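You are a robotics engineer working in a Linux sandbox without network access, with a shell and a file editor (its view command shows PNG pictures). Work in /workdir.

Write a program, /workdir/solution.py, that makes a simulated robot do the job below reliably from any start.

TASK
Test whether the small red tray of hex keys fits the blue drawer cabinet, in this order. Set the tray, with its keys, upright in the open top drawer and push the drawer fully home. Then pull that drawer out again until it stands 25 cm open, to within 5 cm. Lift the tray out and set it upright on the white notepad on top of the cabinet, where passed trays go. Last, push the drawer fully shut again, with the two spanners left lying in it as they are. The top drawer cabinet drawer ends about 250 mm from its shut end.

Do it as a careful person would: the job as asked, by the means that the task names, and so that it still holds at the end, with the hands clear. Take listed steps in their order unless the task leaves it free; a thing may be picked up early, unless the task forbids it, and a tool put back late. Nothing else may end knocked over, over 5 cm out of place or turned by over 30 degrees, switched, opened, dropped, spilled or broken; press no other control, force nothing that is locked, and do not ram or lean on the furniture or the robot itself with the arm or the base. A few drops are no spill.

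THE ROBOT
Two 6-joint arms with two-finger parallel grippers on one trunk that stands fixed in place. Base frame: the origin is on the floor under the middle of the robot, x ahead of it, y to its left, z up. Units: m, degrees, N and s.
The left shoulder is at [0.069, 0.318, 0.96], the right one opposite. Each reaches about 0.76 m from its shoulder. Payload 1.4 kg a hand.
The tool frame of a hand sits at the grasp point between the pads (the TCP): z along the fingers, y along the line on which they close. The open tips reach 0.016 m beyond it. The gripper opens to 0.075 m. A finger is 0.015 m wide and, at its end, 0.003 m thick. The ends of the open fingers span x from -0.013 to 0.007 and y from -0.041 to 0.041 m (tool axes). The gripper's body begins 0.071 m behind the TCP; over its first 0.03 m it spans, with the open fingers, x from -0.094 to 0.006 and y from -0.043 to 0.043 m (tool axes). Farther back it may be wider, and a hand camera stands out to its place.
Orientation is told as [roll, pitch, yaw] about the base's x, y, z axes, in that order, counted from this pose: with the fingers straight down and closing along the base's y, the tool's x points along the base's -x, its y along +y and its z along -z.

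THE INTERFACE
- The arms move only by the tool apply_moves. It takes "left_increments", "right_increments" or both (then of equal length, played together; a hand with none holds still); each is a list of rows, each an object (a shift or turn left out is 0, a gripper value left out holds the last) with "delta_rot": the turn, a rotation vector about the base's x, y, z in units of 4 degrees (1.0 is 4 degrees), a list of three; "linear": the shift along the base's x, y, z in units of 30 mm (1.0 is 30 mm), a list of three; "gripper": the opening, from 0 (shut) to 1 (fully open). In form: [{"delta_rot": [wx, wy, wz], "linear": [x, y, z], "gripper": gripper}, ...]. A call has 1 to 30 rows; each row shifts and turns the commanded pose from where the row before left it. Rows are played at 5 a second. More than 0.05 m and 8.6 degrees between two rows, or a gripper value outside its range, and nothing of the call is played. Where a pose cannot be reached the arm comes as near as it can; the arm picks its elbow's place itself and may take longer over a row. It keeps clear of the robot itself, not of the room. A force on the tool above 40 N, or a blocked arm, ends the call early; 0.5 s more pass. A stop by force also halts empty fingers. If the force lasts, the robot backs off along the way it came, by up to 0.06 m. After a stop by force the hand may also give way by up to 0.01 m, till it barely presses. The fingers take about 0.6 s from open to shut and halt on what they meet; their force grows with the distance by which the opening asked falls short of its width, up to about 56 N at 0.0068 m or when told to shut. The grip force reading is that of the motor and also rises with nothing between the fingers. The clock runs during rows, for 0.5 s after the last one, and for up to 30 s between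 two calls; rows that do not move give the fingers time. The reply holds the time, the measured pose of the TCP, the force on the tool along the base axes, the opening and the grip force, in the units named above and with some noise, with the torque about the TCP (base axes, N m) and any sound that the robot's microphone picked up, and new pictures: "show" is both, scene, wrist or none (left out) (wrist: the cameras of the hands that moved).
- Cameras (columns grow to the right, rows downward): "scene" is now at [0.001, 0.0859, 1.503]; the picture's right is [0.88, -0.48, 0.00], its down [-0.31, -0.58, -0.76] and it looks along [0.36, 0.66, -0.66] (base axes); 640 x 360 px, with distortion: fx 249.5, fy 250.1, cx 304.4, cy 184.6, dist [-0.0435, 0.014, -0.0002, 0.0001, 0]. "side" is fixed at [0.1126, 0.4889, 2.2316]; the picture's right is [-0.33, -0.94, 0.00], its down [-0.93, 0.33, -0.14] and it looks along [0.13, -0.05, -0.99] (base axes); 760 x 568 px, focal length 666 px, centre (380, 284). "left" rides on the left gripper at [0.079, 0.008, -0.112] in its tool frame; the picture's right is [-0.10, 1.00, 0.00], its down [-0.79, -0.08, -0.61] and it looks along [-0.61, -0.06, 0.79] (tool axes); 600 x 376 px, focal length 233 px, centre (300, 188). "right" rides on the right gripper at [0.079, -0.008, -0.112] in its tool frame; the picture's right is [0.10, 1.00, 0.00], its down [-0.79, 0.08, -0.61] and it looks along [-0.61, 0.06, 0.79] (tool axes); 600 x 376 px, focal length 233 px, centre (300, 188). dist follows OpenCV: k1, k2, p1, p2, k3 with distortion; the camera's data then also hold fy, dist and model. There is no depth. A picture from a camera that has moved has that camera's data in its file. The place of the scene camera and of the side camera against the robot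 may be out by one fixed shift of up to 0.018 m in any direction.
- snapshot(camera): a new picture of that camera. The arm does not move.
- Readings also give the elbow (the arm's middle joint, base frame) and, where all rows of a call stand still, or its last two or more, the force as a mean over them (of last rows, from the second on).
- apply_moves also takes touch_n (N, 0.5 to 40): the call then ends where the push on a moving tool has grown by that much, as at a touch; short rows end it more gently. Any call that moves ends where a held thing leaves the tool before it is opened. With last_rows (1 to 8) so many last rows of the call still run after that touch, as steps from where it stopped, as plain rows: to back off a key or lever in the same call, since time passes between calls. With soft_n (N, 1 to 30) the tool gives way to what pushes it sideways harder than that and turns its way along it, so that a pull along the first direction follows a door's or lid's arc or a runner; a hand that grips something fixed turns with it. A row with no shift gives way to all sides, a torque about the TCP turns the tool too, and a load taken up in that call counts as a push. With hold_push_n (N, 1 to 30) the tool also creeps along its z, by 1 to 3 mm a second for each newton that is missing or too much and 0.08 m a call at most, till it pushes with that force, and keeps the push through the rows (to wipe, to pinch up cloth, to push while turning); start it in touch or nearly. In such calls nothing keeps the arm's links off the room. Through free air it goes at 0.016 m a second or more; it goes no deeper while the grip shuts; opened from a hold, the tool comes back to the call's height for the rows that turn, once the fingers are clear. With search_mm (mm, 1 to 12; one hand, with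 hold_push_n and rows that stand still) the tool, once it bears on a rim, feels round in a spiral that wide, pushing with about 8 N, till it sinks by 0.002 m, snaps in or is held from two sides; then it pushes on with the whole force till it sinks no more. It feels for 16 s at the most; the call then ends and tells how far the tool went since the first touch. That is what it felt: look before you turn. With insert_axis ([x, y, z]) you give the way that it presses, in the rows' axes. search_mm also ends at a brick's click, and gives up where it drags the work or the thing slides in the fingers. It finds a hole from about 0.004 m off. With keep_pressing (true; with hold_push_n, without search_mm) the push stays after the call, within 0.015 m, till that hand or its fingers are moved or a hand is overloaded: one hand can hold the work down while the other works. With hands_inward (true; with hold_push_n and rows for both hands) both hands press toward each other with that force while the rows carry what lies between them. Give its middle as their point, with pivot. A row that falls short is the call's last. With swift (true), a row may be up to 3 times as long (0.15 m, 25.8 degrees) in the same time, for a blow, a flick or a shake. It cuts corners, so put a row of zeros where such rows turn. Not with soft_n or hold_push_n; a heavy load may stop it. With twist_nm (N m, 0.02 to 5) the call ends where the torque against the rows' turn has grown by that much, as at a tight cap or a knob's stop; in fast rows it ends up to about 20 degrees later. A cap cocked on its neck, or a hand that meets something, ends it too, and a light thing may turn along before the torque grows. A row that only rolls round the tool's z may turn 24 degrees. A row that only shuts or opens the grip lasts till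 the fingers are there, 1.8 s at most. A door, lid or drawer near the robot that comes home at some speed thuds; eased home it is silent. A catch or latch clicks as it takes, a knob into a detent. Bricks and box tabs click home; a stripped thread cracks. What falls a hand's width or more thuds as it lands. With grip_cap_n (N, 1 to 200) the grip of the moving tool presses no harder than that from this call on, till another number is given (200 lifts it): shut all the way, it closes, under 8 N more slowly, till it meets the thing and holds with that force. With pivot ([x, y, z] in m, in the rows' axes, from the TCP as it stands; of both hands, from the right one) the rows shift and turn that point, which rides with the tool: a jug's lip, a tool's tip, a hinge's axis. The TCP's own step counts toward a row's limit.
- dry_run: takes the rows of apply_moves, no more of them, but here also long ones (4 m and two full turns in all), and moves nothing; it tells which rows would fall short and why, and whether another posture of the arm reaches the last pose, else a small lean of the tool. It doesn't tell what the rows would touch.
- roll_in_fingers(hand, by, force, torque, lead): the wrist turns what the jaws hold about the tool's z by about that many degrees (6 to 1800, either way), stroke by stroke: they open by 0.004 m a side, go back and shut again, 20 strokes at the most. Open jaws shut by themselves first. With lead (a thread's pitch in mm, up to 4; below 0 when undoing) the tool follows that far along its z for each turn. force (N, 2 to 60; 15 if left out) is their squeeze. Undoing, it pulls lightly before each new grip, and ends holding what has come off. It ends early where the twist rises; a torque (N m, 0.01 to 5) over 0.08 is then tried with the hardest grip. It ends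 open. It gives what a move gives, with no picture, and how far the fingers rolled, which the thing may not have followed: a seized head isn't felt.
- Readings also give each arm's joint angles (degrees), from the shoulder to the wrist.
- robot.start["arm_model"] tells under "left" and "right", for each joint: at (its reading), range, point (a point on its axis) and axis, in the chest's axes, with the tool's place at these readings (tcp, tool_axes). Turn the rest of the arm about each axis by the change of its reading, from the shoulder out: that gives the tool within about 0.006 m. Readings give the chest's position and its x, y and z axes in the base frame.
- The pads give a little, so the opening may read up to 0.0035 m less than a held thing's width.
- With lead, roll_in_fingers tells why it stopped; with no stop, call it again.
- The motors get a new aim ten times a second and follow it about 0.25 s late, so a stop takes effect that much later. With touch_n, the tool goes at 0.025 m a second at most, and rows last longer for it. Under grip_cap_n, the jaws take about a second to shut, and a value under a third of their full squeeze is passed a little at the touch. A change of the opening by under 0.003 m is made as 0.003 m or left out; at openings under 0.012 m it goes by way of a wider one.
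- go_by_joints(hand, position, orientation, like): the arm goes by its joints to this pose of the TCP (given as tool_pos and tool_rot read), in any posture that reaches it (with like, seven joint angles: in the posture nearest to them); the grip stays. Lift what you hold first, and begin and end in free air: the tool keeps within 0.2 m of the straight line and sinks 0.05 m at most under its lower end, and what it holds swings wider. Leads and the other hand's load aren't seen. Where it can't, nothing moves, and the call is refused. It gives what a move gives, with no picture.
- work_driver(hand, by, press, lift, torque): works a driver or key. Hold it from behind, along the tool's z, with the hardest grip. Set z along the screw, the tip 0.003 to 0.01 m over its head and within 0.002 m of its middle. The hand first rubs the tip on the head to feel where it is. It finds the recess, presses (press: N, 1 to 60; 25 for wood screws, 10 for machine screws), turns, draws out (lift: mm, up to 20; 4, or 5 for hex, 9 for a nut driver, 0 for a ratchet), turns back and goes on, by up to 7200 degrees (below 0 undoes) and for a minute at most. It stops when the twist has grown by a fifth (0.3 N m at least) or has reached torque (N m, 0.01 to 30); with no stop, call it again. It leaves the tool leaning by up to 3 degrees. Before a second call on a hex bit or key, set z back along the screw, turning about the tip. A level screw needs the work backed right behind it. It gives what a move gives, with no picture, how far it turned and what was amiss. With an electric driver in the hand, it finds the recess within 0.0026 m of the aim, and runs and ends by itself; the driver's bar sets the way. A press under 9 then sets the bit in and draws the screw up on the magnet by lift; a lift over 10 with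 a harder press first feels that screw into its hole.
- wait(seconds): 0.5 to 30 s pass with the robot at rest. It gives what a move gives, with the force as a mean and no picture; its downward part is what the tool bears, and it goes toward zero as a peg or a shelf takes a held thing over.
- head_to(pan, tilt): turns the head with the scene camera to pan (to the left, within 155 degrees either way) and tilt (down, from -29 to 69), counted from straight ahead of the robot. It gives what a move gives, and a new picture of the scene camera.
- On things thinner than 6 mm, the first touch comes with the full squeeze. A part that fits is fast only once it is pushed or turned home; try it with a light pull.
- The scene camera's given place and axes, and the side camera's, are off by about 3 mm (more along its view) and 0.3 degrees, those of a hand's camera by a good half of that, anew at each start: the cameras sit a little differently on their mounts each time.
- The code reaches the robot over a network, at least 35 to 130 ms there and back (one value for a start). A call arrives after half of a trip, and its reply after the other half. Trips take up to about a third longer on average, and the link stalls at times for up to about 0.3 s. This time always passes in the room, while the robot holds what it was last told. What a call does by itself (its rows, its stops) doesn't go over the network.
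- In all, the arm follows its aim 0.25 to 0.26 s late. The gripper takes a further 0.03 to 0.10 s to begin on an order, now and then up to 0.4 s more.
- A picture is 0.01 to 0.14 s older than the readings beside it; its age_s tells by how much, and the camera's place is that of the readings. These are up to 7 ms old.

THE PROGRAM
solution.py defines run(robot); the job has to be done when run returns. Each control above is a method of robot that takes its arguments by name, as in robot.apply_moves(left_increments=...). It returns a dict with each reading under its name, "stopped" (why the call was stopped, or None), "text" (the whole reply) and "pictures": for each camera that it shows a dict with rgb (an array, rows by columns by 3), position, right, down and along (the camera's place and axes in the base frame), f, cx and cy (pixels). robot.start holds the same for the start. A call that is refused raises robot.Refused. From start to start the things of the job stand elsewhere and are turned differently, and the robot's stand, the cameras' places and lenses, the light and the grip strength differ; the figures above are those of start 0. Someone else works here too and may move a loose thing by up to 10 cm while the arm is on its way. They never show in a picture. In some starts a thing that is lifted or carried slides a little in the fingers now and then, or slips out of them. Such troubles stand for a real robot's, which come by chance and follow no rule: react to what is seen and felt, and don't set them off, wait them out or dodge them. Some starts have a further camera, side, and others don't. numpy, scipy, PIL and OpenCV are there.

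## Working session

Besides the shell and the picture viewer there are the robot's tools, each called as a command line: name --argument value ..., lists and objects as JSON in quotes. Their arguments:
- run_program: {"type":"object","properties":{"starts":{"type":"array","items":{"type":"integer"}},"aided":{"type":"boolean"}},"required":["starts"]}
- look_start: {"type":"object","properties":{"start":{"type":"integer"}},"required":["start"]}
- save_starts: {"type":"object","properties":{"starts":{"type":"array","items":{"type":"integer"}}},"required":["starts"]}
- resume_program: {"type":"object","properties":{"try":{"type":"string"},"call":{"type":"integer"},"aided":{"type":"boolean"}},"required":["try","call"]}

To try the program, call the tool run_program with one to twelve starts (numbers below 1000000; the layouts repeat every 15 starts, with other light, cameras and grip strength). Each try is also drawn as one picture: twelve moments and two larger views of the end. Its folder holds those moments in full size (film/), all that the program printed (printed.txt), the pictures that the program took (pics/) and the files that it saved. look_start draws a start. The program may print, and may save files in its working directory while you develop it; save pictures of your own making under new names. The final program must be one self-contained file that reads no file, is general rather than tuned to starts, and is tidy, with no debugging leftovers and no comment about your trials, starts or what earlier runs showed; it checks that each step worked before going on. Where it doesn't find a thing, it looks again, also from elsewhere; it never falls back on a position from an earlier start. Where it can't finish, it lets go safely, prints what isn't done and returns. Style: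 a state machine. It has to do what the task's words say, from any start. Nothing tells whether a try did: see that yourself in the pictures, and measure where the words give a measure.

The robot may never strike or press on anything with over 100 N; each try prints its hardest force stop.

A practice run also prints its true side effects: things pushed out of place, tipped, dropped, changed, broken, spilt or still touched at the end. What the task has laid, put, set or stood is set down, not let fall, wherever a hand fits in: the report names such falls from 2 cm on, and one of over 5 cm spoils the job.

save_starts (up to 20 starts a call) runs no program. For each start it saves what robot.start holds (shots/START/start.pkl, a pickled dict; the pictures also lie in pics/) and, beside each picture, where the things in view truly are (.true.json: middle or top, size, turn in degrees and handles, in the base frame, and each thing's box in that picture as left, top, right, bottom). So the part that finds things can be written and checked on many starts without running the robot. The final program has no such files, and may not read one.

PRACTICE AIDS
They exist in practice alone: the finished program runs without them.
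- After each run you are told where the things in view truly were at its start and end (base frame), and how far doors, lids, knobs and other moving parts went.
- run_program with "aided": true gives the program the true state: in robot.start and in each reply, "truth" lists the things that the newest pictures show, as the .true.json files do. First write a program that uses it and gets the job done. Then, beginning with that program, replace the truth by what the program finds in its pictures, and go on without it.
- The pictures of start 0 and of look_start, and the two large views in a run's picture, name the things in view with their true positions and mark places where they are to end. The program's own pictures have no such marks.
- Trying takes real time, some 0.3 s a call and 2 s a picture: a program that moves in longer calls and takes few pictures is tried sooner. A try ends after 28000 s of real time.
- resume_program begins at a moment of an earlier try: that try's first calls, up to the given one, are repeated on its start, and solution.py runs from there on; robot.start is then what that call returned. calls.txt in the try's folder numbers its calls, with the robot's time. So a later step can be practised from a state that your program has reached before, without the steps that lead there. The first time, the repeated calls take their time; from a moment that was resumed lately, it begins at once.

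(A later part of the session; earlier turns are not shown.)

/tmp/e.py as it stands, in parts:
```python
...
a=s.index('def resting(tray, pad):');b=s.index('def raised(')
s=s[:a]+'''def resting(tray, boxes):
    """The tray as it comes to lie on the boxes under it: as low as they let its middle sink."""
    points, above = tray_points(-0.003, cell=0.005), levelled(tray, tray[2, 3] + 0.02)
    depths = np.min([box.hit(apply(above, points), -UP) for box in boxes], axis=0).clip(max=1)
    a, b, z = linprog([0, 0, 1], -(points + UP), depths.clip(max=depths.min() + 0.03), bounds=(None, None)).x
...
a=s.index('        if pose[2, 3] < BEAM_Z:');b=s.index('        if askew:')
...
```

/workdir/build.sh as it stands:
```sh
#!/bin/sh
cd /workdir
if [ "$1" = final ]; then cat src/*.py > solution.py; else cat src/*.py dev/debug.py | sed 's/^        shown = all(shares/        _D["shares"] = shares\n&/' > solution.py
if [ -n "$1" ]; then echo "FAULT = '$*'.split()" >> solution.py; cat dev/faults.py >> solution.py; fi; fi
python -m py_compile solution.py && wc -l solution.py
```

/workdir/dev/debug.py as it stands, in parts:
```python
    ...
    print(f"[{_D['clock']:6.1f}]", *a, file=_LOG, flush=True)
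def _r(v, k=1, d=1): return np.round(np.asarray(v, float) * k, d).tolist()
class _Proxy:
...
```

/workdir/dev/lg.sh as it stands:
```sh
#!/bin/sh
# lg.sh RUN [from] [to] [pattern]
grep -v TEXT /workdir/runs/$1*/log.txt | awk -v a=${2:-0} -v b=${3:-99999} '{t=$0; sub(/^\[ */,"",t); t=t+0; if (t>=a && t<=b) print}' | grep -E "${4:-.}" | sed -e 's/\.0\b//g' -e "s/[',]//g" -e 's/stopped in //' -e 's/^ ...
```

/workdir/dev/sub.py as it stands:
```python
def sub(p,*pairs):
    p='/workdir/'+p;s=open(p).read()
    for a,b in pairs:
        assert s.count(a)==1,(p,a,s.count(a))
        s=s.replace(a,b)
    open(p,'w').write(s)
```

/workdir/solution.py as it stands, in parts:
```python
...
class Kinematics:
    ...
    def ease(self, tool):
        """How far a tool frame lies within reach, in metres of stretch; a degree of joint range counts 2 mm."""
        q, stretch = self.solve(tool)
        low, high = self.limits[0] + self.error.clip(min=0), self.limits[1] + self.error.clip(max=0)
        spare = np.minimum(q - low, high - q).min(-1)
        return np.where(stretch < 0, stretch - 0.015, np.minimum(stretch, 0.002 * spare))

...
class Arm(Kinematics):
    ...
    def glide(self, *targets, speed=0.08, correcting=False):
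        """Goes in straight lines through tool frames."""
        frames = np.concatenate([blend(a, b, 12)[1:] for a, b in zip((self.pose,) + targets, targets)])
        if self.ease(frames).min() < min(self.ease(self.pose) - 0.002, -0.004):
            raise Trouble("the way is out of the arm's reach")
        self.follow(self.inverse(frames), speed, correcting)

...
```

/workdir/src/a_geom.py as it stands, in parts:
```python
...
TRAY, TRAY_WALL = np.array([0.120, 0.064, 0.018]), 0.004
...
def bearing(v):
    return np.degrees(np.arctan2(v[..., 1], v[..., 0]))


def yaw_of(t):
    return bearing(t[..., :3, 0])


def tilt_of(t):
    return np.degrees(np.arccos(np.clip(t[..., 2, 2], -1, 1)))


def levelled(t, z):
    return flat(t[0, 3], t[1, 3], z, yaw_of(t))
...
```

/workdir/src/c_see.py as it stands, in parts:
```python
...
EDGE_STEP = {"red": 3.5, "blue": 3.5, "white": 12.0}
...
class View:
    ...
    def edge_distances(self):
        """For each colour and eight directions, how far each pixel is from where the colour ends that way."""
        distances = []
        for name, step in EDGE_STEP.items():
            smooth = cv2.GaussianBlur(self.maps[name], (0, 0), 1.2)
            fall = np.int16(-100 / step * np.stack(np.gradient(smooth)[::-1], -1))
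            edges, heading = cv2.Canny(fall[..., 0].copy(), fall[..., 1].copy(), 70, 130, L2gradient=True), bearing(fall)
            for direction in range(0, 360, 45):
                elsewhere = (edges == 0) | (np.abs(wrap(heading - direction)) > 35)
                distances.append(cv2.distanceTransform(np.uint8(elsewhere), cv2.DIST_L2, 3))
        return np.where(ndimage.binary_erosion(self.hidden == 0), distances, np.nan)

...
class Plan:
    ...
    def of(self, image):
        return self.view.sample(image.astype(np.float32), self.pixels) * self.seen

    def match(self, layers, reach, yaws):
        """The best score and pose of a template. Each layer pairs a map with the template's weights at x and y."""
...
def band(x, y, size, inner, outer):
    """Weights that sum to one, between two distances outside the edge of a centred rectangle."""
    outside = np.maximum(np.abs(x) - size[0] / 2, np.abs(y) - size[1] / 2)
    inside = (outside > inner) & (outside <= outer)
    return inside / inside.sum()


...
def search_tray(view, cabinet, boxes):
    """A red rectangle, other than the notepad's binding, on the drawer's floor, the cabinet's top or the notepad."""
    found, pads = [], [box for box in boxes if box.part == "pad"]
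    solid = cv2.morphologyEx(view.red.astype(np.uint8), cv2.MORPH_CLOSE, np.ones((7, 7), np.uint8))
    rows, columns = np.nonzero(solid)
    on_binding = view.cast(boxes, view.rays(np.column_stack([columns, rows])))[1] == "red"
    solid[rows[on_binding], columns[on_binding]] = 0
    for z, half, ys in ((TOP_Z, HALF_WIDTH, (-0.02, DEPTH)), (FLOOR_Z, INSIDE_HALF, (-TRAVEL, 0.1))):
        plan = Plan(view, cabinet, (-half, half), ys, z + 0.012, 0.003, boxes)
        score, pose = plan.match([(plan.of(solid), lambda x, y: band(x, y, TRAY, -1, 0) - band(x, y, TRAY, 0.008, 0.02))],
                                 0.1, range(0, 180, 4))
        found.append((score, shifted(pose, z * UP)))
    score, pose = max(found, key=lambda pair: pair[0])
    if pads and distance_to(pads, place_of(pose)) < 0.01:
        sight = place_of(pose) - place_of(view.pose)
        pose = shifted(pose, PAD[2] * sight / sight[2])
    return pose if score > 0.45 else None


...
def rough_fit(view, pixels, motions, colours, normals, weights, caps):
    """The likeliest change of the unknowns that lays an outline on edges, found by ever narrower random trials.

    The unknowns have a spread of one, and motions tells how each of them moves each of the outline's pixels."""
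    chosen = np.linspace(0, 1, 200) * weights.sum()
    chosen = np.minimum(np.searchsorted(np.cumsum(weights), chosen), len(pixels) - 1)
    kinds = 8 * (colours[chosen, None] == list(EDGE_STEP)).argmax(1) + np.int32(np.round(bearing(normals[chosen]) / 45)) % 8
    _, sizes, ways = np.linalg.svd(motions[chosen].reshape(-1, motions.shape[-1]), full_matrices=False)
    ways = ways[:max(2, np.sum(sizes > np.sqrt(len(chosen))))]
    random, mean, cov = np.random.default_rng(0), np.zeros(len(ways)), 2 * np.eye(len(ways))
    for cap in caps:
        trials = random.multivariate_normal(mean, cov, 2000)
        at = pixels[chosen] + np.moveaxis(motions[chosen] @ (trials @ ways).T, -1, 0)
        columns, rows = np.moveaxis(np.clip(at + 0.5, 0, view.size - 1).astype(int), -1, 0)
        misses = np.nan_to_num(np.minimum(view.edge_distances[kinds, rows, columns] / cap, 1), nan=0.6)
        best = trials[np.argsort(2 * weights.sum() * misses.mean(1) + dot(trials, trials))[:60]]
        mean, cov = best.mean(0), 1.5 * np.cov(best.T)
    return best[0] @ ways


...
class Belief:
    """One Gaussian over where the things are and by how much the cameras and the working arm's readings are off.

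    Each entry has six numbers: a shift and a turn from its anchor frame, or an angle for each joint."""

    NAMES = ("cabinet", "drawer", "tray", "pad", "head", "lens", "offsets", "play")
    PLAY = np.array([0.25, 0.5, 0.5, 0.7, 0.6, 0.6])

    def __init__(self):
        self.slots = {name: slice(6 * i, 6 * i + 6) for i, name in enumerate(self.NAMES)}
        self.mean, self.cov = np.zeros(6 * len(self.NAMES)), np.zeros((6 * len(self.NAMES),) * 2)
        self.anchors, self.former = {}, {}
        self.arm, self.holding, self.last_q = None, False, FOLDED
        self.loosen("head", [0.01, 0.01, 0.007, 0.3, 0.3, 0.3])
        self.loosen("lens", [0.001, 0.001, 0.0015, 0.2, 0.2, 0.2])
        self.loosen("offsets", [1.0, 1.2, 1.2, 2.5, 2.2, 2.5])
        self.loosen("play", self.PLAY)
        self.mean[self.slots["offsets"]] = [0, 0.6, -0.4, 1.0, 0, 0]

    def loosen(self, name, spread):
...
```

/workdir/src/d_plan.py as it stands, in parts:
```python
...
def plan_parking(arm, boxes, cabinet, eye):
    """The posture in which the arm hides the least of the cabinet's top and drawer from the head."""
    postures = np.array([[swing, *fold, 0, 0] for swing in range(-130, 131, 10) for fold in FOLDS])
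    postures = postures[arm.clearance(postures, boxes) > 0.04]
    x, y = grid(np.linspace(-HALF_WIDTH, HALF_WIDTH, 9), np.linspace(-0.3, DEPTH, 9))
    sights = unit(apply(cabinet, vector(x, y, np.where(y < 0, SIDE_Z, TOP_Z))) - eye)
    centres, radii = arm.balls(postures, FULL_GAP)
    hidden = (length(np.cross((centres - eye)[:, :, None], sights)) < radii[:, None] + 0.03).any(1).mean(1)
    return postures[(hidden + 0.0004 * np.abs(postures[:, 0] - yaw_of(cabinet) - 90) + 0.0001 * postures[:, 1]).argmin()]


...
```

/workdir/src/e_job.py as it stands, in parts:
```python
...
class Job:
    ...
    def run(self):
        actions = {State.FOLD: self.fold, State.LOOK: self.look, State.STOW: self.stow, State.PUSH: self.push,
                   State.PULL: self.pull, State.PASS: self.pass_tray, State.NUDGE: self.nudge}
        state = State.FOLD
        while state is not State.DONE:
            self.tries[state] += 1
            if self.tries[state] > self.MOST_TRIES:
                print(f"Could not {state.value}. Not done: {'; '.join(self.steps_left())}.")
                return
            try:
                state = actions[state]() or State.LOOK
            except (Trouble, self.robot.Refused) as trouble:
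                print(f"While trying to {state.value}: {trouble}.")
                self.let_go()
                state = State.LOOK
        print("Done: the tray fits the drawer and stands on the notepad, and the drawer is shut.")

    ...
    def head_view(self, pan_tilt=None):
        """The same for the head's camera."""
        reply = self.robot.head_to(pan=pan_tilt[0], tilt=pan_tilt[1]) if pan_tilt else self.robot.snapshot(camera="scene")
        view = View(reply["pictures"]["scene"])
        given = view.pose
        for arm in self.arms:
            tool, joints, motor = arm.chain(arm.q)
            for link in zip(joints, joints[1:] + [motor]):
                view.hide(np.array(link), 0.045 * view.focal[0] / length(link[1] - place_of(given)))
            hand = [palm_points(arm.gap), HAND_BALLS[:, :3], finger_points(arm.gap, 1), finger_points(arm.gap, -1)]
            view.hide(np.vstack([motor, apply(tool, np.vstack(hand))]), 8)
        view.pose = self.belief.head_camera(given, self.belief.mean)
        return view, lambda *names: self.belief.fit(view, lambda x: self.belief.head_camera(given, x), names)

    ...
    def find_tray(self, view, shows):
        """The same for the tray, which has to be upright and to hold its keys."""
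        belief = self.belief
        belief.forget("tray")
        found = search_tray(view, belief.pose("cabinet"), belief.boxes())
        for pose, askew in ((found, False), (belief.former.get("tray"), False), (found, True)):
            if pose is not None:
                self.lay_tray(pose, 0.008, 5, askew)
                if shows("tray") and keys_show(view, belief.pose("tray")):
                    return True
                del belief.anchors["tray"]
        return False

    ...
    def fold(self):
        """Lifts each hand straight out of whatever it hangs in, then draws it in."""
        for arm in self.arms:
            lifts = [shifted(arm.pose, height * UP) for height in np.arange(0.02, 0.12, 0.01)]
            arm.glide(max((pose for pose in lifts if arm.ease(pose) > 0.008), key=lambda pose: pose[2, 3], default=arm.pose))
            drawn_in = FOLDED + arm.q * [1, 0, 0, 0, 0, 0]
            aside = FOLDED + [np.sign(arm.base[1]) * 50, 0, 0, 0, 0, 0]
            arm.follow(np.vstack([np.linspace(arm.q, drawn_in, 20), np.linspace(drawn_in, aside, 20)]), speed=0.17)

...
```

```bash
cd /workdir && W=200 dev/lg.sh 027_start0 0 999 '>> (stow|pass|turn|let_go|nudge)|END|FAULT' | head -14; ./build.sh final; python -m pyflakes solution.py 2>&1 | head; awk 'length>120{print FILENAME": "FNR": "length}' src/*.py; python - <<'E'
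import ast,re,collections
src=open('/workdir/solution.py').read()
t=ast.parse(src)
names=collections.Counter(re.findall(r'[A-Za-z_][A-Za-z_0-9]*',src))
for n in ast.walk(t):
    if isinstance(n,(ast.FunctionDef,ast.ClassDef)) and names[n.name]<2: print('unused def',n.name)
    if isinstance(n,ast.Name) and isinstance(n.ctx,ast.Store) and names[n.id]<2: print('unused name',n.id,n.lineno)
    if isinstance(n,ast.Attribute) and isinstance(n.ctx,ast.Store) and names[n.attr]<2: print('unused attr',n.attr,n.lineno)
    if isinstance(n,ast.FunctionDef):
        loads={x.id for x in ast.walk(n) if isinstance(x,ast.Name) and isinstance(x.ctx,ast.Load)}
        st={x.id for x in ast.walk(n) if isinstance(x,ast.Name) and isinstance(x.ctx,ast.Store)}|{a.arg for a in n.args.args}
        u=st-loads-{'_','self'}
        if u: print('unused local',n.name,u)
E
```

```text
[30.8] >> stow tray [221.9 54.5 960] y-1 t0 err[1 -0 0] -1 T0 | pad [-21.7 109.4 960] y-46 t0 err[-1 2 -0] 0 T0 | open 250 (250)
[30.8] >> turn_tray 
[90.7] >> stow tray [227.4 83.1 960] y44 t0 err[3 2 -0] -1 T0 | pad [-21.6 109.6 960] y-46 t0 err[-1 2 0] 0 T0 | open 250.1 (250)
[133.6] FAULT drop_edge
[146.8] >> let_go tray [57.7 -83.9 989] y160 t0.2 err[-116 -126 23] 81 T6 | pad [-21.6 109.5 960] y-46 t0 err[-1 2 0] 0 T0 | open 250.3 (250)
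[162.4] >> stow tray [174 44.3 965.4] y78 t5.8 err[1 3 -1] -1 T6 | pad [-21.9 109.4 960] y-46 t0 err[-1 2 0] 0 T0 | open 250.2 (250)
[355.8] >> pass_tray tray [61 -85.6 837] y161 t0 err[1 2 -0] -0 T0 | pad [-21.8 109.4 960] y-46 t0 err[-1 2 -0] -0 T0 | open 257.7 (257.3)
[488] END tray [-23.5 108.3 968] y99 t0 err[-0 1 0] 1 T0 | pad [-21.2 109.2 960] y-46 t0 err[-1 2 -0] 0 T0 | open -0.5 (-0)
1554 solution.py
python3.13: No module named pyflakes
src/c_see.py: 40: 121
src/c_see.py: 179: 122
src/c_see.py: 248: 124
src/d_plan.py: 196: 121
src/e_job.py: 119: 122
src/e_job.py: 306: 125
unused def tilt_of
```

```bash
cd /workdir && python - <<'E'
exec(open('dev/sub.py').read())
sub('src/a_geom.py',
('''def tilt_of(t):
    return np.degrees(np.arccos(np.clip(t[..., 2, 2], -1, 1)))


''',''))
sub('src/c_see.py',
('''            edges, heading = cv2.Canny(fall[..., 0].copy(), fall[..., 1].copy(), 70, 130, L2gradient=True), bearing(fall)
''','''            edges = cv2.Canny(fall[..., 0].copy(), fall[..., 1].copy(), 70, 130, L2gradient=True)
            heading = bearing(fall)
'''),
('''        score, pose = plan.match([(plan.of(solid), lambda x, y: band(x, y, TRAY, -1, 0) - band(x, y, TRAY, 0.008, 0.02))],
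                                 0.1, range(0, 180, 4))
''','''        layer = plan.of(solid), lambda x, y: band(x, y, TRAY, -1, 0) - band(x, y, TRAY, 0.008, 0.02)
        score, pose = plan.match([layer], 0.1, range(0, 180, 4))
'''),
('''    kinds = 8 * (colours[chosen, None] == list(EDGE_STEP)).argmax(1) + np.int32(np.round(bearing(normals[chosen]) / 45)) % 8
''','''    directions = np.int32(np.round(bearing(normals[chosen]) / 45)) % 8
    kinds = 8 * (colours[chosen, None] == list(EDGE_STEP)).argmax(1) + directions
'''),
('''    PLAY = np.array([0.25, 0.5, 0.5, 0.7, 0.6, 0.6])
''','''    PLAY = np.array([0.25, 0.5, 0.5, 0.7, 0.6, 0.6])
    DROOP = np.array([0.0, 0.6, -0.4, 1.0, 0.0, 0.0])
'''),
('''= [0, 0.6, -0.4, 1.0, 0, 0]
''','''= self.DROOP
'''))
sub('src/d_plan.py',
('''    return postures[(hidden + 0.0004 * np.abs(postures[:, 0] - yaw_of(cabinet) - 90) + 0.0001 * postures[:, 1]).argmin()]
''','''    detour = 0.0004 * np.abs(postures[:, 0] - yaw_of(cabinet) - 90) + 0.0001 * postures[:, 1]
    return postures[(hidden + detour).argmin()]
'''))
sub('src/e_job.py',
('''        reply = self.robot.head_to(pan=pan_tilt[0], tilt=pan_tilt[1]) if pan_tilt else self.robot.snapshot(camera="scene")
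''','''        robot = self.robot
        reply = robot.head_to(pan=pan_tilt[0], tilt=pan_tilt[1]) if pan_tilt else robot.snapshot(camera="scene")
'''),
('''            arm.glide(max((pose for pose in lifts if arm.ease(pose) > 0.008), key=lambda pose: pose[2, 3], default=arm.pose))
''','''            arm.glide(next((pose for pose in reversed(lifts) if arm.ease(pose) > 0.008), arm.pose))
'''),
('''            except (Trouble, self.robot.Refused) as trouble:
''','''            except (Trouble, ValueError, self.robot.Refused) as trouble:
'''),
('''"""The same for the tray, which has to be upright and to hold its keys."""''','''"""Searches a view for the tray, and else tries its last place. It has to be upright and to hold its keys."""'''))
s=open('dev/debug.py').read()
s=s.replace("def _r(v,","def tilt_of(t): return np.degrees(np.arccos(np.clip(t[..., 2, 2], -1, 1)))\ndef _r(v,",1)
open('dev/debug.py','w').write(s)
E
./build.sh final; awk 'length>120{print FILENAME": "FNR": "length}' solution.py; grep -n -i -E "truth|open\(|pickle|debug|trial|start [0-9]|import " solution.py; cp solution.py old/final_028.py; md5sum solution.py
```

```text
1555 solution.py
2:import collections
3:import contextlib
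4:import enum
5:import functools
6:import itertools
8:import cv2
9:import numpy as np
10:from scipy import ndimage
11:from scipy.optimize import linprog
12:from scipy.sparse.csgraph import dijkstra
13:from scipy.spatial.transform import Rotation
725:    """The likeliest change of the unknowns that lays an outline on edges, found by ever narrower random trials.
736:        trials = random.multivariate_normal(mean, cov, 2000)
737:        at = pixels[chosen] + np.moveaxis(motions[chosen] @ (trials @ ways).T, -1, 0)
740:        best = trials[np.argsort(2 * weights.sum() * misses.mean(1) + dot(trials, trials))[:60]]
fe132166f7148a9ecd1cdcfabf4ee73d  solution.py
```

```bash
cd /workdir && sed -i 's/\btrials\b/samples/g' src/c_see.py && ./build.sh final && awk 'length>120{print FILENAME": "FNR": "length}' solution.py; cp solution.py old/final_028.py; md5sum solution.py
```

```text
1555 solution.py
9a38a0b4a859fd48e9421645119261aa  solution.py
```

run_program --starts '[1005,2011,3002,4008,5014,6005,7011,8002,9008,10014]' --aided false

```text
start 1005: the program ran to its end; ended at 413 s after 132 calls; force stops 0; side effects: none; picture: runs/028_start1005/film.png
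truly, at the start (base frame, m): hex key tray middle [0.434, 0.687, 0.969], turned -45.0 degrees; top drawer cabinet drawer inside top [0.218, 0.784, 0.837], turned -45.0 degrees; top drawer cabinet drawer middle [0.152, 0.718, 0.863], slid to 0.25 (shut 0.0, open 0.375); notepad middle [0.301, 0.895, 0.964], turned -91.0 degrees; adjustable spanner middle [0.079, 0.744, 0.845], turned -57.0 degrees; spanner middle [0.247, 0.82, 0.841], turned -13.0 degrees; 6 mm hex key middle [0.433, 0.683, 0.967], turned -45.0 degrees; 5 mm hex key middle [0.435, 0.693, 0.966], turned -45.0 degrees; 4 mm hex key middle [0.436, 0.703, 0.966], turned -45.0 degrees; second drawer cabinet drawer middle [0.329, 0.895, 0.755], slid to 0.0 (shut 0.0, open 0.375); third drawer cabinet drawer middle [0.329, 0.895, 0.647], slid to 0.0 (shut 0.0, open 0.375); paint brush middle [0.615, 0.544, 0.868], turned 45.0 degrees
truly, at the end (base frame, m): hex key tray middle [0.303, 0.9, 0.977], turned -122.0 degrees; top drawer cabinet drawer middle [0.329, 0.895, 0.863], slid to -0.0 (shut 0.0, open 0.375); notepad middle [0.301, 0.895, 0.964], turned -91.0 degrees
truly, parts that move: top drawer cabinet drawer slides from 0 (shut) to 375 (open) mm: 250 at the start, -0 to 259.4 on the way, -0 at the end; second drawer cabinet drawer slides from 0 (shut) to 375 (open) mm: 0 at the start, 0 to 0 on the way, 0 at the end; third drawer cabinet drawer slides from 0 (shut) to 375 (open) mm: 0 at the start, 0 to 0 on the way, 0 at the end; bath start button slides from 0 (shut) to 4 (open) mm: -0 at the start, -0 to -0 on the way, -0 at the end; bath lid turns from 0 (shut) to 100 (open) degrees: -0 at the start, -0 to -0 on the way, -0 at the end; fourth drawer cabinet drawer slides from 0 (shut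) to 375 (open) mm: 0 at the start, 0 to 0 on the way, 0 at the end
Done: the tray fits the drawer and stands on the notepad, and the drawer is shut.

start 2011: the program ran to its end; ended at 310 s after 117 calls; force stops 0; side effects: none; picture: runs/028_start2011/film.png
truly, at the start (base frame, m): hex key tray middle [0.579, -0.374, 0.969], turned -135.0 degrees; top drawer cabinet drawer inside top [0.643, -0.077, 0.837], turned -135.0 degrees; top drawer cabinet drawer middle [0.577, -0.011, 0.863], slid to 0.25 (shut 0.0, open 0.375); notepad middle [0.774, -0.262, 0.964], turned -170.0 degrees; paint brush middle [0.403, -0.474, 0.868], turned -45.0 degrees; blank flange middle [0.304, -0.544, 0.871], turned -135.0 degrees; 6 mm hex key middle [0.575, -0.373, 0.967], turned -135.0 degrees; 5 mm hex key middle [0.585, -0.375, 0.966], turned -135.0 degrees; 4 mm hex key middle [0.595, -0.376, 0.966], turned -135.0 degrees; adjustable spanner middle [0.603, 0.062, 0.845], turned -147.0 degrees; grease tin middle [0.177, -0.601, 0.877], turned -135.0 degrees; spanner middle [0.678, -0.105, 0.841], turned -103.0 degrees
truly, at the end (base frame, m): hex key tray middle [0.77, -0.26, 0.977], turned -172.0 degrees; top drawer cabinet drawer middle [0.753, -0.188, 0.863], slid to 0.0003 (shut 0.0, open 0.375); notepad middle [0.774, -0.262, 0.964], turned -170.0 degrees; grease tin middle [0.177, -0.601, 0.877], turned -135.0 degrees; blank flange middle [0.304, -0.544, 0.871], turned -135.0 degrees; paint brush middle [0.403, -0.474, 0.868], turned -45.0 degrees; bronze bush middle [0.057, -0.665, 0.87], turned -135.0 degrees; bronze bush middle [0.099, -0.707, 0.87], turned -135.0 degrees; bronze bush middle [0.141, -0.75, 0.87], turned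 -135.0 degrees
truly, parts that move: top drawer cabinet drawer slides from 0 (shut) to 375 (open) mm: 250 at the start, 0.3 to 257.3 on the way, 0.3 at the end; second drawer cabinet drawer slides from 0 (shut) to 375 (open) mm: 0 at the start, 0 to 0 on the way, 0 at the end; third drawer cabinet drawer slides from 0 (shut) to 375 (open) mm: 0 at the start, 0 to 0 on the way, 0 at the end; fourth drawer cabinet drawer slides from 0 (shut) to 375 (open) mm: 0 at the start, 0 to 0 on the way, 0 at the end
Done: the tray fits the drawer and stands on the notepad, and the drawer is shut.

start 3002: the program ran to its end; ended at 264 s after 96 calls; force stops 0; side effects: none; picture: runs/028_start3002/film.png
truly, at the start (base frame, m): hex key tray middle [0.519, -0.385, 0.969], turned -135.0 degrees; top drawer cabinet drawer inside top [0.608, -0.113, 0.837], turned -135.0 degrees; top drawer cabinet drawer middle [0.541, -0.047, 0.863], slid to 0.2498 (shut 0.0, open 0.375); notepad middle [0.697, -0.243, 0.964], turned 101.0 degrees; 6 mm hex key middle [0.514, -0.384, 0.967], turned -135.0 degrees; 5 mm hex key middle [0.525, -0.385, 0.966], turned -135.0 degrees; 4 mm hex key middle [0.535, -0.387, 0.966], turned -135.0 degrees; paint brush middle [0.368, -0.509, 0.868], turned -45.0 degrees; adjustable spanner middle [0.567, 0.026, 0.845], turned -147.0 degrees; blank flange middle [0.269, -0.58, 0.871], turned -135.0 degrees; spanner middle [0.643, -0.141, 0.841], turned -103.0 degrees; grease tin middle [0.141, -0.636, 0.877], turned -135.0 degrees; second drawer cabinet drawer middle [0.718, -0.223, 0.755], slid to 0.0 (shut 0.0, open 0.375)
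truly, at the end (base frame, m): hex key tray middle [0.698, -0.248, 0.977], turned -170.0 degrees; top drawer cabinet drawer inside top [0.784, -0.289, 0.837], turned -135.0 degrees; top drawer cabinet drawer middle [0.718, -0.223, 0.863], slid to -0.0 (shut 0.0, open 0.375); notepad middle [0.697, -0.243, 0.964], turned 101.0 degrees; blank flange middle [0.269, -0.58, 0.871], turned -135.0 degrees; grease tin middle [0.141, -0.636, 0.877], turned -135.0 degrees; paint brush middle [0.368, -0.509, 0.868], turned -45.0 degrees; bronze bush middle [0.021, -0.7, 0.87], turned -135.0 degrees; bronze bush middle [0.064, -0.742, 0.87], turned -135.0 degrees; bronze bush middle [0.106, -0.785, 0.87], turned -135.0 degrees
truly, parts that move: top drawer cabinet drawer slides from 0 (shut) to 375 (open) mm: 249.8 at the start, -0 to 252.3 on the way, -0 at the end; second drawer cabinet drawer slides from 0 (shut) to 375 (open) mm: 0 at the start, 0 to 0 on the way, 0 at the end; third drawer cabinet drawer slides from 0 (shut) to 375 (open) mm: 0 at the start, 0 to 0 on the way, 0 at the end; fourth drawer cabinet drawer slides from 0 (shut) to 375 (open) mm: 0 at the start, 0 to 0 on the way, 0 at the end
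Done: the tray fits the drawer and stands on the notepad, and the drawer is shut.

start 4008: the program ran to its end; ended at 304 s after 108 calls; force stops 0; side effects: none; picture: runs/028_start4008/film.png
truly, at the start (base frame, m): hex key tray middle [0.563, -0.346, 0.969], turned -135.0 degrees; top drawer cabinet drawer inside top [0.643, -0.148, 0.837], turned -135.0 degrees; top drawer cabinet drawer middle [0.577, -0.082, 0.863], slid to 0.25 (shut 0.0, open 0.375); notepad middle [0.82, -0.293, 0.964], turned 174.0 degrees; blank flange middle [0.304, -0.615, 0.871], turned -135.0 degrees; grease tin middle [0.177, -0.672, 0.877], turned -135.0 degrees; paint brush middle [0.403, -0.544, 0.868], turned -45.0 degrees; bronze bush middle [0.057, -0.735, 0.87], turned -135.0 degrees; 6 mm hex key middle [0.558, -0.346, 0.967], turned -135.0 degrees; 5 mm hex key middle [0.569, -0.347, 0.966], turned -135.0 degrees; adjustable spanner middle [0.603, -0.009, 0.845], turned -147.0 degrees; 4 mm hex key middle [0.579, -0.349, 0.966], turned -135.0 degrees; measuring jug middle [0.361, -0.884, 0.932], turned 65.0 degrees; oil can middle [0.523, -0.792, 0.953], turned -125.0 degrees
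truly, at the end (base frame, m): hex key tray middle [0.818, -0.303, 0.977], turned 174.0 degrees; top drawer cabinet drawer inside top [0.82, -0.325, 0.837], turned -135.0 degrees; top drawer cabinet drawer middle [0.753, -0.258, 0.863], slid to -0.0 (shut 0.0, open 0.375); notepad middle [0.822, -0.293, 0.964], turned 174.0 degrees; blank flange middle [0.304, -0.615, 0.871], turned -135.0 degrees; grease tin middle [0.177, -0.672, 0.877], turned -135.0 degrees; paint brush middle [0.403, -0.544, 0.868], turned -45.0 degrees; bronze bush middle [0.057, -0.735, 0.87], turned -135.0 degrees; bronze bush middle [0.099, -0.778, 0.87], turned -135.0 degrees
truly, parts that move: top drawer cabinet drawer slides from 0 (shut) to 375 (open) mm: 250 at the start, -0 to 254.8 on the way, -0 at the end; second drawer cabinet drawer slides from 0 (shut) to 375 (open) mm: 0 at the start, 0 to 0 on the way, 0 at the end; third drawer cabinet drawer slides from 0 (shut) to 375 (open) mm: 0 at the start, 0 to 0 on the way, 0 at the end; fourth drawer cabinet drawer slides from 0 (shut) to 375 (open) mm: 0 at the start, 0 to 0 on the way, 0 at the end
Done: the tray fits the drawer and stands on the notepad, and the drawer is shut.

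start 5014: the program ran to its end; ended at 336 s after 124 calls; force stops 0; side effects: none; picture: runs/028_start5014/film.png
truly, at the start (base frame, m): hex key tray middle [0.638, -0.433, 0.969], turned -135.0 degrees; top drawer cabinet drawer inside top [0.643, -0.077, 0.837], turned -135.0 degrees; top drawer cabinet drawer middle [0.577, -0.011, 0.863], slid to 0.25 (shut 0.0, open 0.375); notepad middle [0.772, -0.332, 0.964], turned -37.0 degrees; paint brush middle [0.403, -0.474, 0.868], turned -45.0 degrees; blank flange middle [0.304, -0.544, 0.871], turned -135.0 degrees; adjustable spanner middle [0.603, 0.062, 0.845], turned -147.0 degrees; grease tin middle [0.177, -0.601, 0.877], turned -135.0 degrees; 6 mm hex key middle [0.633, -0.432, 0.967], turned -135.0 degrees; 5 mm hex key middle [0.644, -0.433, 0.966], turned -135.0 degrees; 4 mm hex key middle [0.654, -0.435, 0.966], turned -135.0 degrees; spanner middle [0.678, -0.105, 0.841], turned -103.0 degrees; bronze bush middle [0.057, -0.665, 0.87], turned -135.0 degrees
truly, at the end (base frame, m): hex key tray middle [0.773, -0.333, 0.977], turned -173.0 degrees; top drawer cabinet drawer inside top [0.819, -0.254, 0.837], turned -135.0 degrees; top drawer cabinet drawer middle [0.753, -0.188, 0.863], slid to 0.0001 (shut 0.0, open 0.375); notepad middle [0.772, -0.332, 0.964], turned -37.0 degrees; blank flange middle [0.304, -0.544, 0.871], turned -135.0 degrees; grease tin middle [0.177, -0.601, 0.877], turned -135.0 degrees; paint brush middle [0.403, -0.474, 0.868], turned -45.0 degrees; bronze bush middle [0.057, -0.665, 0.87], turned -135.0 degrees; bronze bush middle [0.099, -0.707, 0.87], turned -135.0 degrees; bronze bush middle [0.141, -0.75, 0.87], turned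 -135.0 degrees
truly, parts that move: top drawer cabinet drawer slides from 0 (shut) to 375 (open) mm: 250 at the start, 0 to 251.7 on the way, 0.1 at the end; second drawer cabinet drawer slides from 0 (shut) to 375 (open) mm: 0 at the start, 0 to 0 on the way, 0 at the end; third drawer cabinet drawer slides from 0 (shut) to 375 (open) mm: 0 at the start, 0 to 0 on the way, 0 at the end; fourth drawer cabinet drawer slides from 0 (shut) to 375 (open) mm: 0 at the start, 0 to 0 on the way, 0 at the end
Done: the tray fits the drawer and stands on the notepad, and the drawer is shut.

start 6005: the program ran to its end; ended at 371 s after 141 calls; force stops 0; side effects: none; picture: runs/028_start6005/film.png
truly, at the start (base frame, m): hex key tray middle [0.568, -0.271, 0.969], turned -135.0 degrees; top drawer cabinet drawer inside top [0.643, -0.077, 0.837], turned -135.0 degrees; top drawer cabinet drawer middle [0.577, -0.011, 0.863], slid to 0.25 (shut 0.0, open 0.375); notepad middle [0.769, -0.152, 0.964], turned -167.0 degrees; paint brush middle [0.403, -0.474, 0.868], turned -45.0 degrees; blank flange middle [0.304, -0.544, 0.871], turned -135.0 degrees; 6 mm hex key middle [0.563, -0.27, 0.967], turned -135.0 degrees; 5 mm hex key middle [0.574, -0.272, 0.966], turned -135.0 degrees; 4 mm hex key middle [0.584, -0.273, 0.966], turned -135.0 degrees; adjustable spanner middle [0.603, 0.062, 0.845], turned -147.0 degrees; grease tin middle [0.177, -0.601, 0.877], turned -135.0 degrees; spanner middle [0.678, -0.105, 0.841], turned -103.0 degrees; bronze bush middle [0.057, -0.665, 0.87], turned -135.0 degrees
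truly, at the end (base frame, m): hex key tray middle [0.771, -0.15, 0.977], turned -164.0 degrees; top drawer cabinet drawer middle [0.753, -0.188, 0.863], slid to -0.0 (shut 0.0, open 0.375); notepad middle [0.77, -0.152, 0.964], turned -167.0 degrees; grease tin middle [0.177, -0.601, 0.877], turned -135.0 degrees; blank flange middle [0.304, -0.544, 0.871], turned -135.0 degrees; paint brush middle [0.403, -0.474, 0.868], turned -45.0 degrees; bronze bush middle [0.057, -0.665, 0.87], turned -135.0 degrees; bronze bush middle [0.099, -0.707, 0.87], turned -135.0 degrees; bronze bush middle [0.141, -0.75, 0.87], turned -135.0 degrees
truly, parts that move: top drawer cabinet drawer slides from 0 (shut) to 375 (open) mm: 250 at the start, 0 to 254.3 on the way, -0 at the end; second drawer cabinet drawer slides from 0 (shut) to 375 (open) mm: 0 at the start, 0 to 0 on the way, 0 at the end; third drawer cabinet drawer slides from 0 (shut) to 375 (open) mm: 0 at the start, 0 to 0 on the way, 0 at the end; fourth drawer cabinet drawer slides from 0 (shut) to 375 (open) mm: 0 at the start, 0 to 0 on the way, 0 at the end
While trying to set the tray in the drawer: the right arm did not get there: stopped in row 6 (right hand): the held thing left the tool; the commanded pose is now the measured one.
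While trying to set the tray on the notepad: the right arm did not get there: stopped in row 7 (right hand): the held thing left the tool; the commanded pose is now the measured one.
Done: the tray fits the drawer and stands on the notepad, and the drawer is shut.

start 7011: the program ran to its end; ended at 315 s after 119 calls; force stops 0; side effects: none; picture: runs/028_start7011/film.png
truly, at the start (base frame, m): hex key tray middle [0.557, -0.423, 0.969], turned -135.0 degrees; top drawer cabinet drawer inside top [0.643, -0.148, 0.837], turned -135.0 degrees; top drawer cabinet drawer middle [0.577, -0.082, 0.863], slid to 0.25 (shut 0.0, open 0.375); notepad middle [0.82, -0.29, 0.964], turned -60.0 degrees; blank flange middle [0.304, -0.615, 0.871], turned -135.0 degrees; grease tin middle [0.177, -0.672, 0.877], turned -135.0 degrees; paint brush middle [0.403, -0.544, 0.868], turned -45.0 degrees; bronze bush middle [0.057, -0.735, 0.87], turned -135.0 degrees; 6 mm hex key middle [0.553, -0.422, 0.967], turned -135.0 degrees; 5 mm hex key middle [0.563, -0.424, 0.966], turned -135.0 degrees; 4 mm hex key middle [0.573, -0.425, 0.966], turned -135.0 degrees; adjustable spanner middle [0.603, -0.009, 0.845], turned -147.0 degrees; measuring jug middle [0.361, -0.884, 0.932], turned 65.0 degrees; oil can middle [0.523, -0.792, 0.953], turned -125.0 degrees
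truly, at the end (base frame, m): hex key tray middle [0.823, -0.292, 0.977], turned -177.0 degrees; top drawer cabinet drawer middle [0.753, -0.258, 0.863], slid to -0.0 (shut 0.0, open 0.375); notepad middle [0.82, -0.29, 0.964], turned -60.0 degrees; blank flange middle [0.304, -0.615, 0.871], turned -135.0 degrees; grease tin middle [0.177, -0.672, 0.877], turned -135.0 degrees; paint brush middle [0.403, -0.544, 0.868], turned -45.0 degrees; bronze bush middle [0.057, -0.735, 0.87], turned -135.0 degrees; bronze bush middle [0.099, -0.778, 0.87], turned -135.0 degrees; bronze bush middle [0.141, -0.82, 0.87], turned -135.0 degrees
truly, parts that move: top drawer cabinet drawer slides from 0 (shut) to 375 (open) mm: 250 at the start, -0 to 253 on the way, -0 at the end; second drawer cabinet drawer slides from 0 (shut) to 375 (open) mm: 0 at the start, 0 to 0 on the way, 0 at the end; third drawer cabinet drawer slides from 0 (shut) to 375 (open) mm: 0 at the start, 0 to 0 on the way, 0 at the end; fourth drawer cabinet drawer slides from 0 (shut) to 375 (open) mm: 0 at the start, 0 to 0 on the way, 0 at the end
Done: the tray fits the drawer and stands on the notepad, and the drawer is shut.

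start 8002: the program ran to its end; ended at 339 s after 134 calls; force stops 0; side effects: none; picture: runs/028_start8002/film.png
truly, at the start (base frame, m): hex key tray middle [0.631, -0.426, 0.969], turned -135.0 degrees; top drawer cabinet drawer inside top [0.713, -0.148, 0.837], turned -135.0 degrees; top drawer cabinet drawer middle [0.647, -0.082, 0.863], slid to 0.25 (shut 0.0, open 0.375); notepad middle [0.782, -0.256, 0.964], turned 54.0 degrees; paint brush middle [0.474, -0.544, 0.868], turned -45.0 degrees; blank flange middle [0.375, -0.615, 0.871], turned -135.0 degrees; 6 mm hex key middle [0.627, -0.426, 0.967], turned -135.0 degrees; 5 mm hex key middle [0.637, -0.427, 0.966], turned -135.0 degrees; 4 mm hex key middle [0.647, -0.429, 0.966], turned -135.0 degrees; grease tin middle [0.247, -0.672, 0.877], turned -135.0 degrees; adjustable spanner middle [0.673, -0.009, 0.845], turned -147.0 degrees
truly, at the end (base frame, m): hex key tray middle [0.781, -0.253, 0.977], turned -176.0 degrees; top drawer cabinet drawer middle [0.824, -0.258, 0.863], slid to -0.0 (shut 0.0, open 0.375); notepad middle [0.782, -0.256, 0.964], turned 54.0 degrees; grease tin middle [0.247, -0.672, 0.877], turned -135.0 degrees; blank flange middle [0.375, -0.615, 0.871], turned -135.0 degrees; bronze bush middle [0.127, -0.735, 0.87], turned -135.0 degrees; paint brush middle [0.474, -0.544, 0.868], turned -45.0 degrees; bronze bush middle [0.17, -0.778, 0.87], turned -135.0 degrees
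truly, parts that move: top drawer cabinet drawer slides from 0 (shut) to 375 (open) mm: 250 at the start, -0 to 257.6 on the way, -0 at the end; second drawer cabinet drawer slides from 0 (shut) to 375 (open) mm: 0 at the start, 0 to 0 on the way, 0 at the end; third drawer cabinet drawer slides from 0 (shut) to 375 (open) mm: 0 at the start, 0 to 0 on the way, 0 at the end; fourth drawer cabinet drawer slides from 0 (shut) to 375 (open) mm: 0 at the start, 0 to 0 on the way, 0 at the end
Done: the tray fits the drawer and stands on the notepad, and the drawer is shut.

start 9008: the program ran to its end; ended at 295 s after 108 calls; force stops 0; side effects: none; picture: runs/028_start9008/film.png
truly, at the start (base frame, m): hex key tray middle [0.549, -0.29, 0.969], turned -135.0 degrees; top drawer cabinet drawer inside top [0.643, -0.077, 0.837], turned -135.0 degrees; top drawer cabinet drawer middle [0.577, -0.011, 0.863], slid to 0.25 (shut 0.0, open 0.375); notepad middle [0.725, -0.286, 0.964], turned -42.0 degrees; paint brush middle [0.403, -0.474, 0.868], turned -45.0 degrees; 6 mm hex key middle [0.544, -0.289, 0.967], turned -135.0 degrees; blank flange middle [0.304, -0.544, 0.871], turned -135.0 degrees; 5 mm hex key middle [0.554, -0.291, 0.966], turned -135.0 degrees; 4 mm hex key middle [0.565, -0.292, 0.966], turned -135.0 degrees; adjustable spanner middle [0.603, 0.062, 0.845], turned -147.0 degrees; spanner middle [0.678, -0.105, 0.841], turned -103.0 degrees; bronze bush middle [0.057, -0.665, 0.87], turned -135.0 degrees
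truly, at the end (base frame, m): hex key tray middle [0.726, -0.283, 0.977], turned -172.0 degrees; top drawer cabinet drawer inside top [0.82, -0.254, 0.837], turned -135.0 degrees; top drawer cabinet drawer middle [0.753, -0.188, 0.863], slid to -0.0 (shut 0.0, open 0.375); notepad middle [0.725, -0.286, 0.964], turned -42.0 degrees; grease tin middle [0.177, -0.601, 0.877], turned -135.0 degrees; blank flange middle [0.304, -0.544, 0.871], turned -135.0 degrees; bronze bush middle [0.057, -0.665, 0.87], turned -135.0 degrees; paint brush middle [0.403, -0.474, 0.868], turned -45.0 degrees; bronze bush middle [0.099, -0.707, 0.87], turned -135.0 degrees; bronze bush middle [0.141, -0.75, 0.87], turned -135.0 degrees
truly, parts that move: top drawer cabinet drawer slides from 0 (shut) to 375 (open) mm: 250 at the start, 0 to 255.3 on the way, -0 at the end; second drawer cabinet drawer slides from 0 (shut) to 375 (open) mm: 0 at the start, 0 to 0 on the way, 0 at the end; third drawer cabinet drawer slides from 0 (shut) to 375 (open) mm: 0 at the start, 0 to 0 on the way, 0 at the end; fourth drawer cabinet drawer slides from 0 (shut) to 375 (open) mm: 0 at the start, 0 to 0 on the way, 0 at the end
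Done: the tray fits the drawer and stands on the notepad, and the drawer is shut.

start 10014: the program ran to its end; ended at 385 s after 136 calls; force stops 0; side effects: none; picture: runs/028_start10014/film.png
truly, at the start (base frame, m): hex key tray middle [0.345, -0.801, 0.969], turned 180.0 degrees; top drawer cabinet drawer inside top [0.6, -0.609, 0.837], turned -180.0 degrees; top drawer cabinet drawer middle [0.6, -0.516, 0.863], slid to 0.25 (shut 0.0, open 0.375); notepad middle [0.624, -0.814, 0.964], turned 151.0 degrees; adjustable spanner middle [0.67, -0.482, 0.845], turned 168.0 degrees
truly, at the end (base frame, m): hex key tray middle [0.615, -0.82, 0.977], turned 145.0 degrees; top drawer cabinet drawer middle [0.6, -0.766, 0.863], slid to -0.0 (shut 0.0, open 0.375); notepad middle [0.625, -0.815, 0.964], turned 150.0 degrees; oil can middle [0.06, -0.98, 0.953], turned -170.0 degrees; measuring jug middle [-0.12, -0.93, 0.932], turned 20.0 degrees; blank flange middle [0.03, -0.7, 0.871], turned -180.0 degrees; paint brush middle [0.15, -0.72, 0.868], turned -90.0 degrees; grease tin middle [-0.1, -0.65, 0.877], turned -180.0 degrees; bronze bush middle [-0.23, -0.73, 0.87], turned -180.0 degrees
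truly, parts that move: top drawer cabinet drawer slides from 0 (shut) to 375 (open) mm: 250 at the start, -0 to 254.1 on the way, -0 at the end; second drawer cabinet drawer slides from 0 (shut) to 375 (open) mm: 0 at the start, 0 to 0 on the way, 0 at the end; third drawer cabinet drawer slides from 0 (shut) to 375 (open) mm: 0 at the start, 0 to 0 on the way, 0 at the end; fourth drawer cabinet drawer slides from 0 (shut) to 375 (open) mm: 0 at the start, 0 to 0 on the way, 0 at the end
Done: the tray fits the drawer and stands on the notepad, and the drawer is shut.
```

```bash
cd /workdir && ls runs/028_start6005/pics | tail -8; ls runs/028_start6005/film; cat > dev/ends.py <<'E'
import sys,glob,cv2,numpy as np,re
rows=[]
for r in sorted(sum((glob.glob(f'runs/{a}*') for a in sys.argv[1:]),[])):
    pics=sorted(glob.glob(r+'/pics/*.png'))
    w=[p for p in pics if 'left' in p or 'right' in p]
    if not w: continue
    a=cv2.imread(w[-3] if len(w)>2 else w[-1])[::-1,::-1]
    s=cv2.imread([p for p in pics if 'scene' in p][-1])
    a=cv2.resize(a[40:300,130:470],(300,230)); c=cv2.resize(s[135:215,255:355],(300,230),interpolation=cv2.INTER_CUBIC)
    im=(255*(np.hstack([a,c])/255.)**.75).astype(np.uint8).copy()
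    cv2.putText(im,r.split('start')[1],(3,16),0,.6,(0,255,0),2); rows.append(im)
while len(rows)%2: rows.append(0*rows[0])
cv2.imwrite('dev/z.png',np.vstack([np.hstack(rows[i:i+2]) for i in range(0,len(rows),2)]))
E
python dev/ends.py 028
```

```text
157_scene.json
157_scene.png
161_right.json
161_right.png
162_right.json
162_right.png
172_scene.json
172_scene.png
00_0s.png
01_18s.png
02_43s.png
03_64s.png
04_91s.png
05_121s.png
06_148s.png
07_180s.png
08_221s.png
09_279s.png
10_327s.png
11_371s.png
```

View /workdir/dev/z.png

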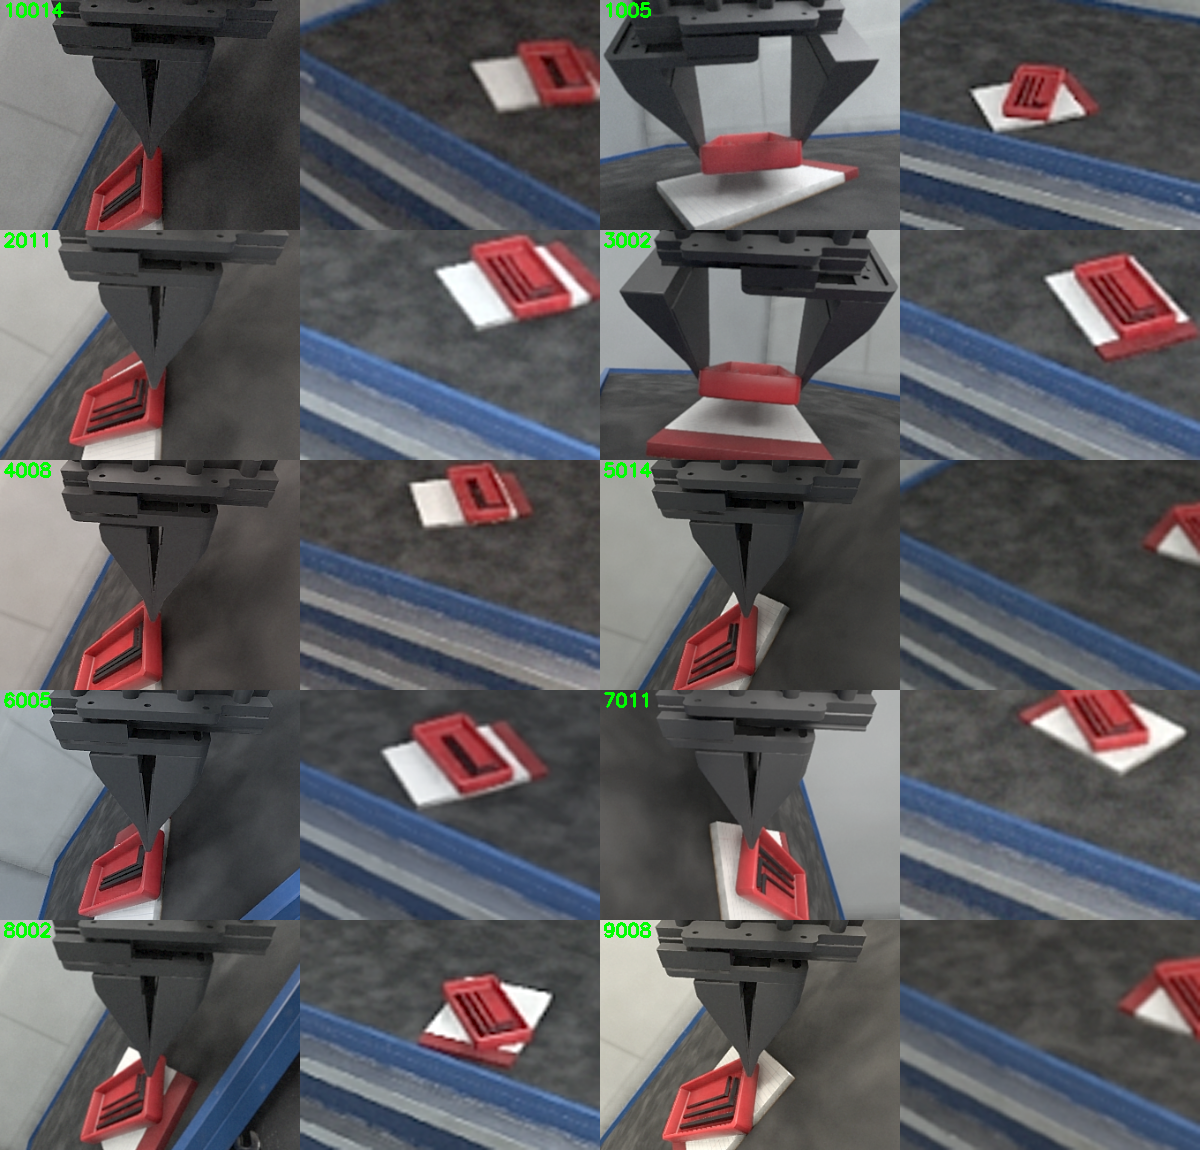

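run_program --starts '[58]' --aided false

```text
start 58: the simulator could not run this start; take another
```

```bash
cd /workdir && python - <<'E'
import glob,cv2,numpy as np
ims=[]
for s in (10014,4008,6005):
    w=[p for p in sorted(glob.glob(f'runs/028_start{s}/pics/*.png')) if 'right' in p]
    row=[]
    for p in (w[-4],w[-3]):
        a=cv2.imread(p)[::-1,::-1]
        b=a.astype(int); m=(b[...,2]-b[...,1]>60); m[:150]=0
        ys,xs=np.nonzero(m); cy,cx=int(np.median(ys)),int(np.median(xs))
        c=a[max(cy-55,0):cy+55,cx-65:cx+65]
        c=cv2.resize(c,(420,356),interpolation=cv2.INTER_CUBIC)
        row.append((255*(c/255.)**.55).astype(np.uint8))
    ims.append(np.vstack(row))
cv2.imwrite('dev/z.png',np.hstack(ims))
E
```

```text
(no output)
```

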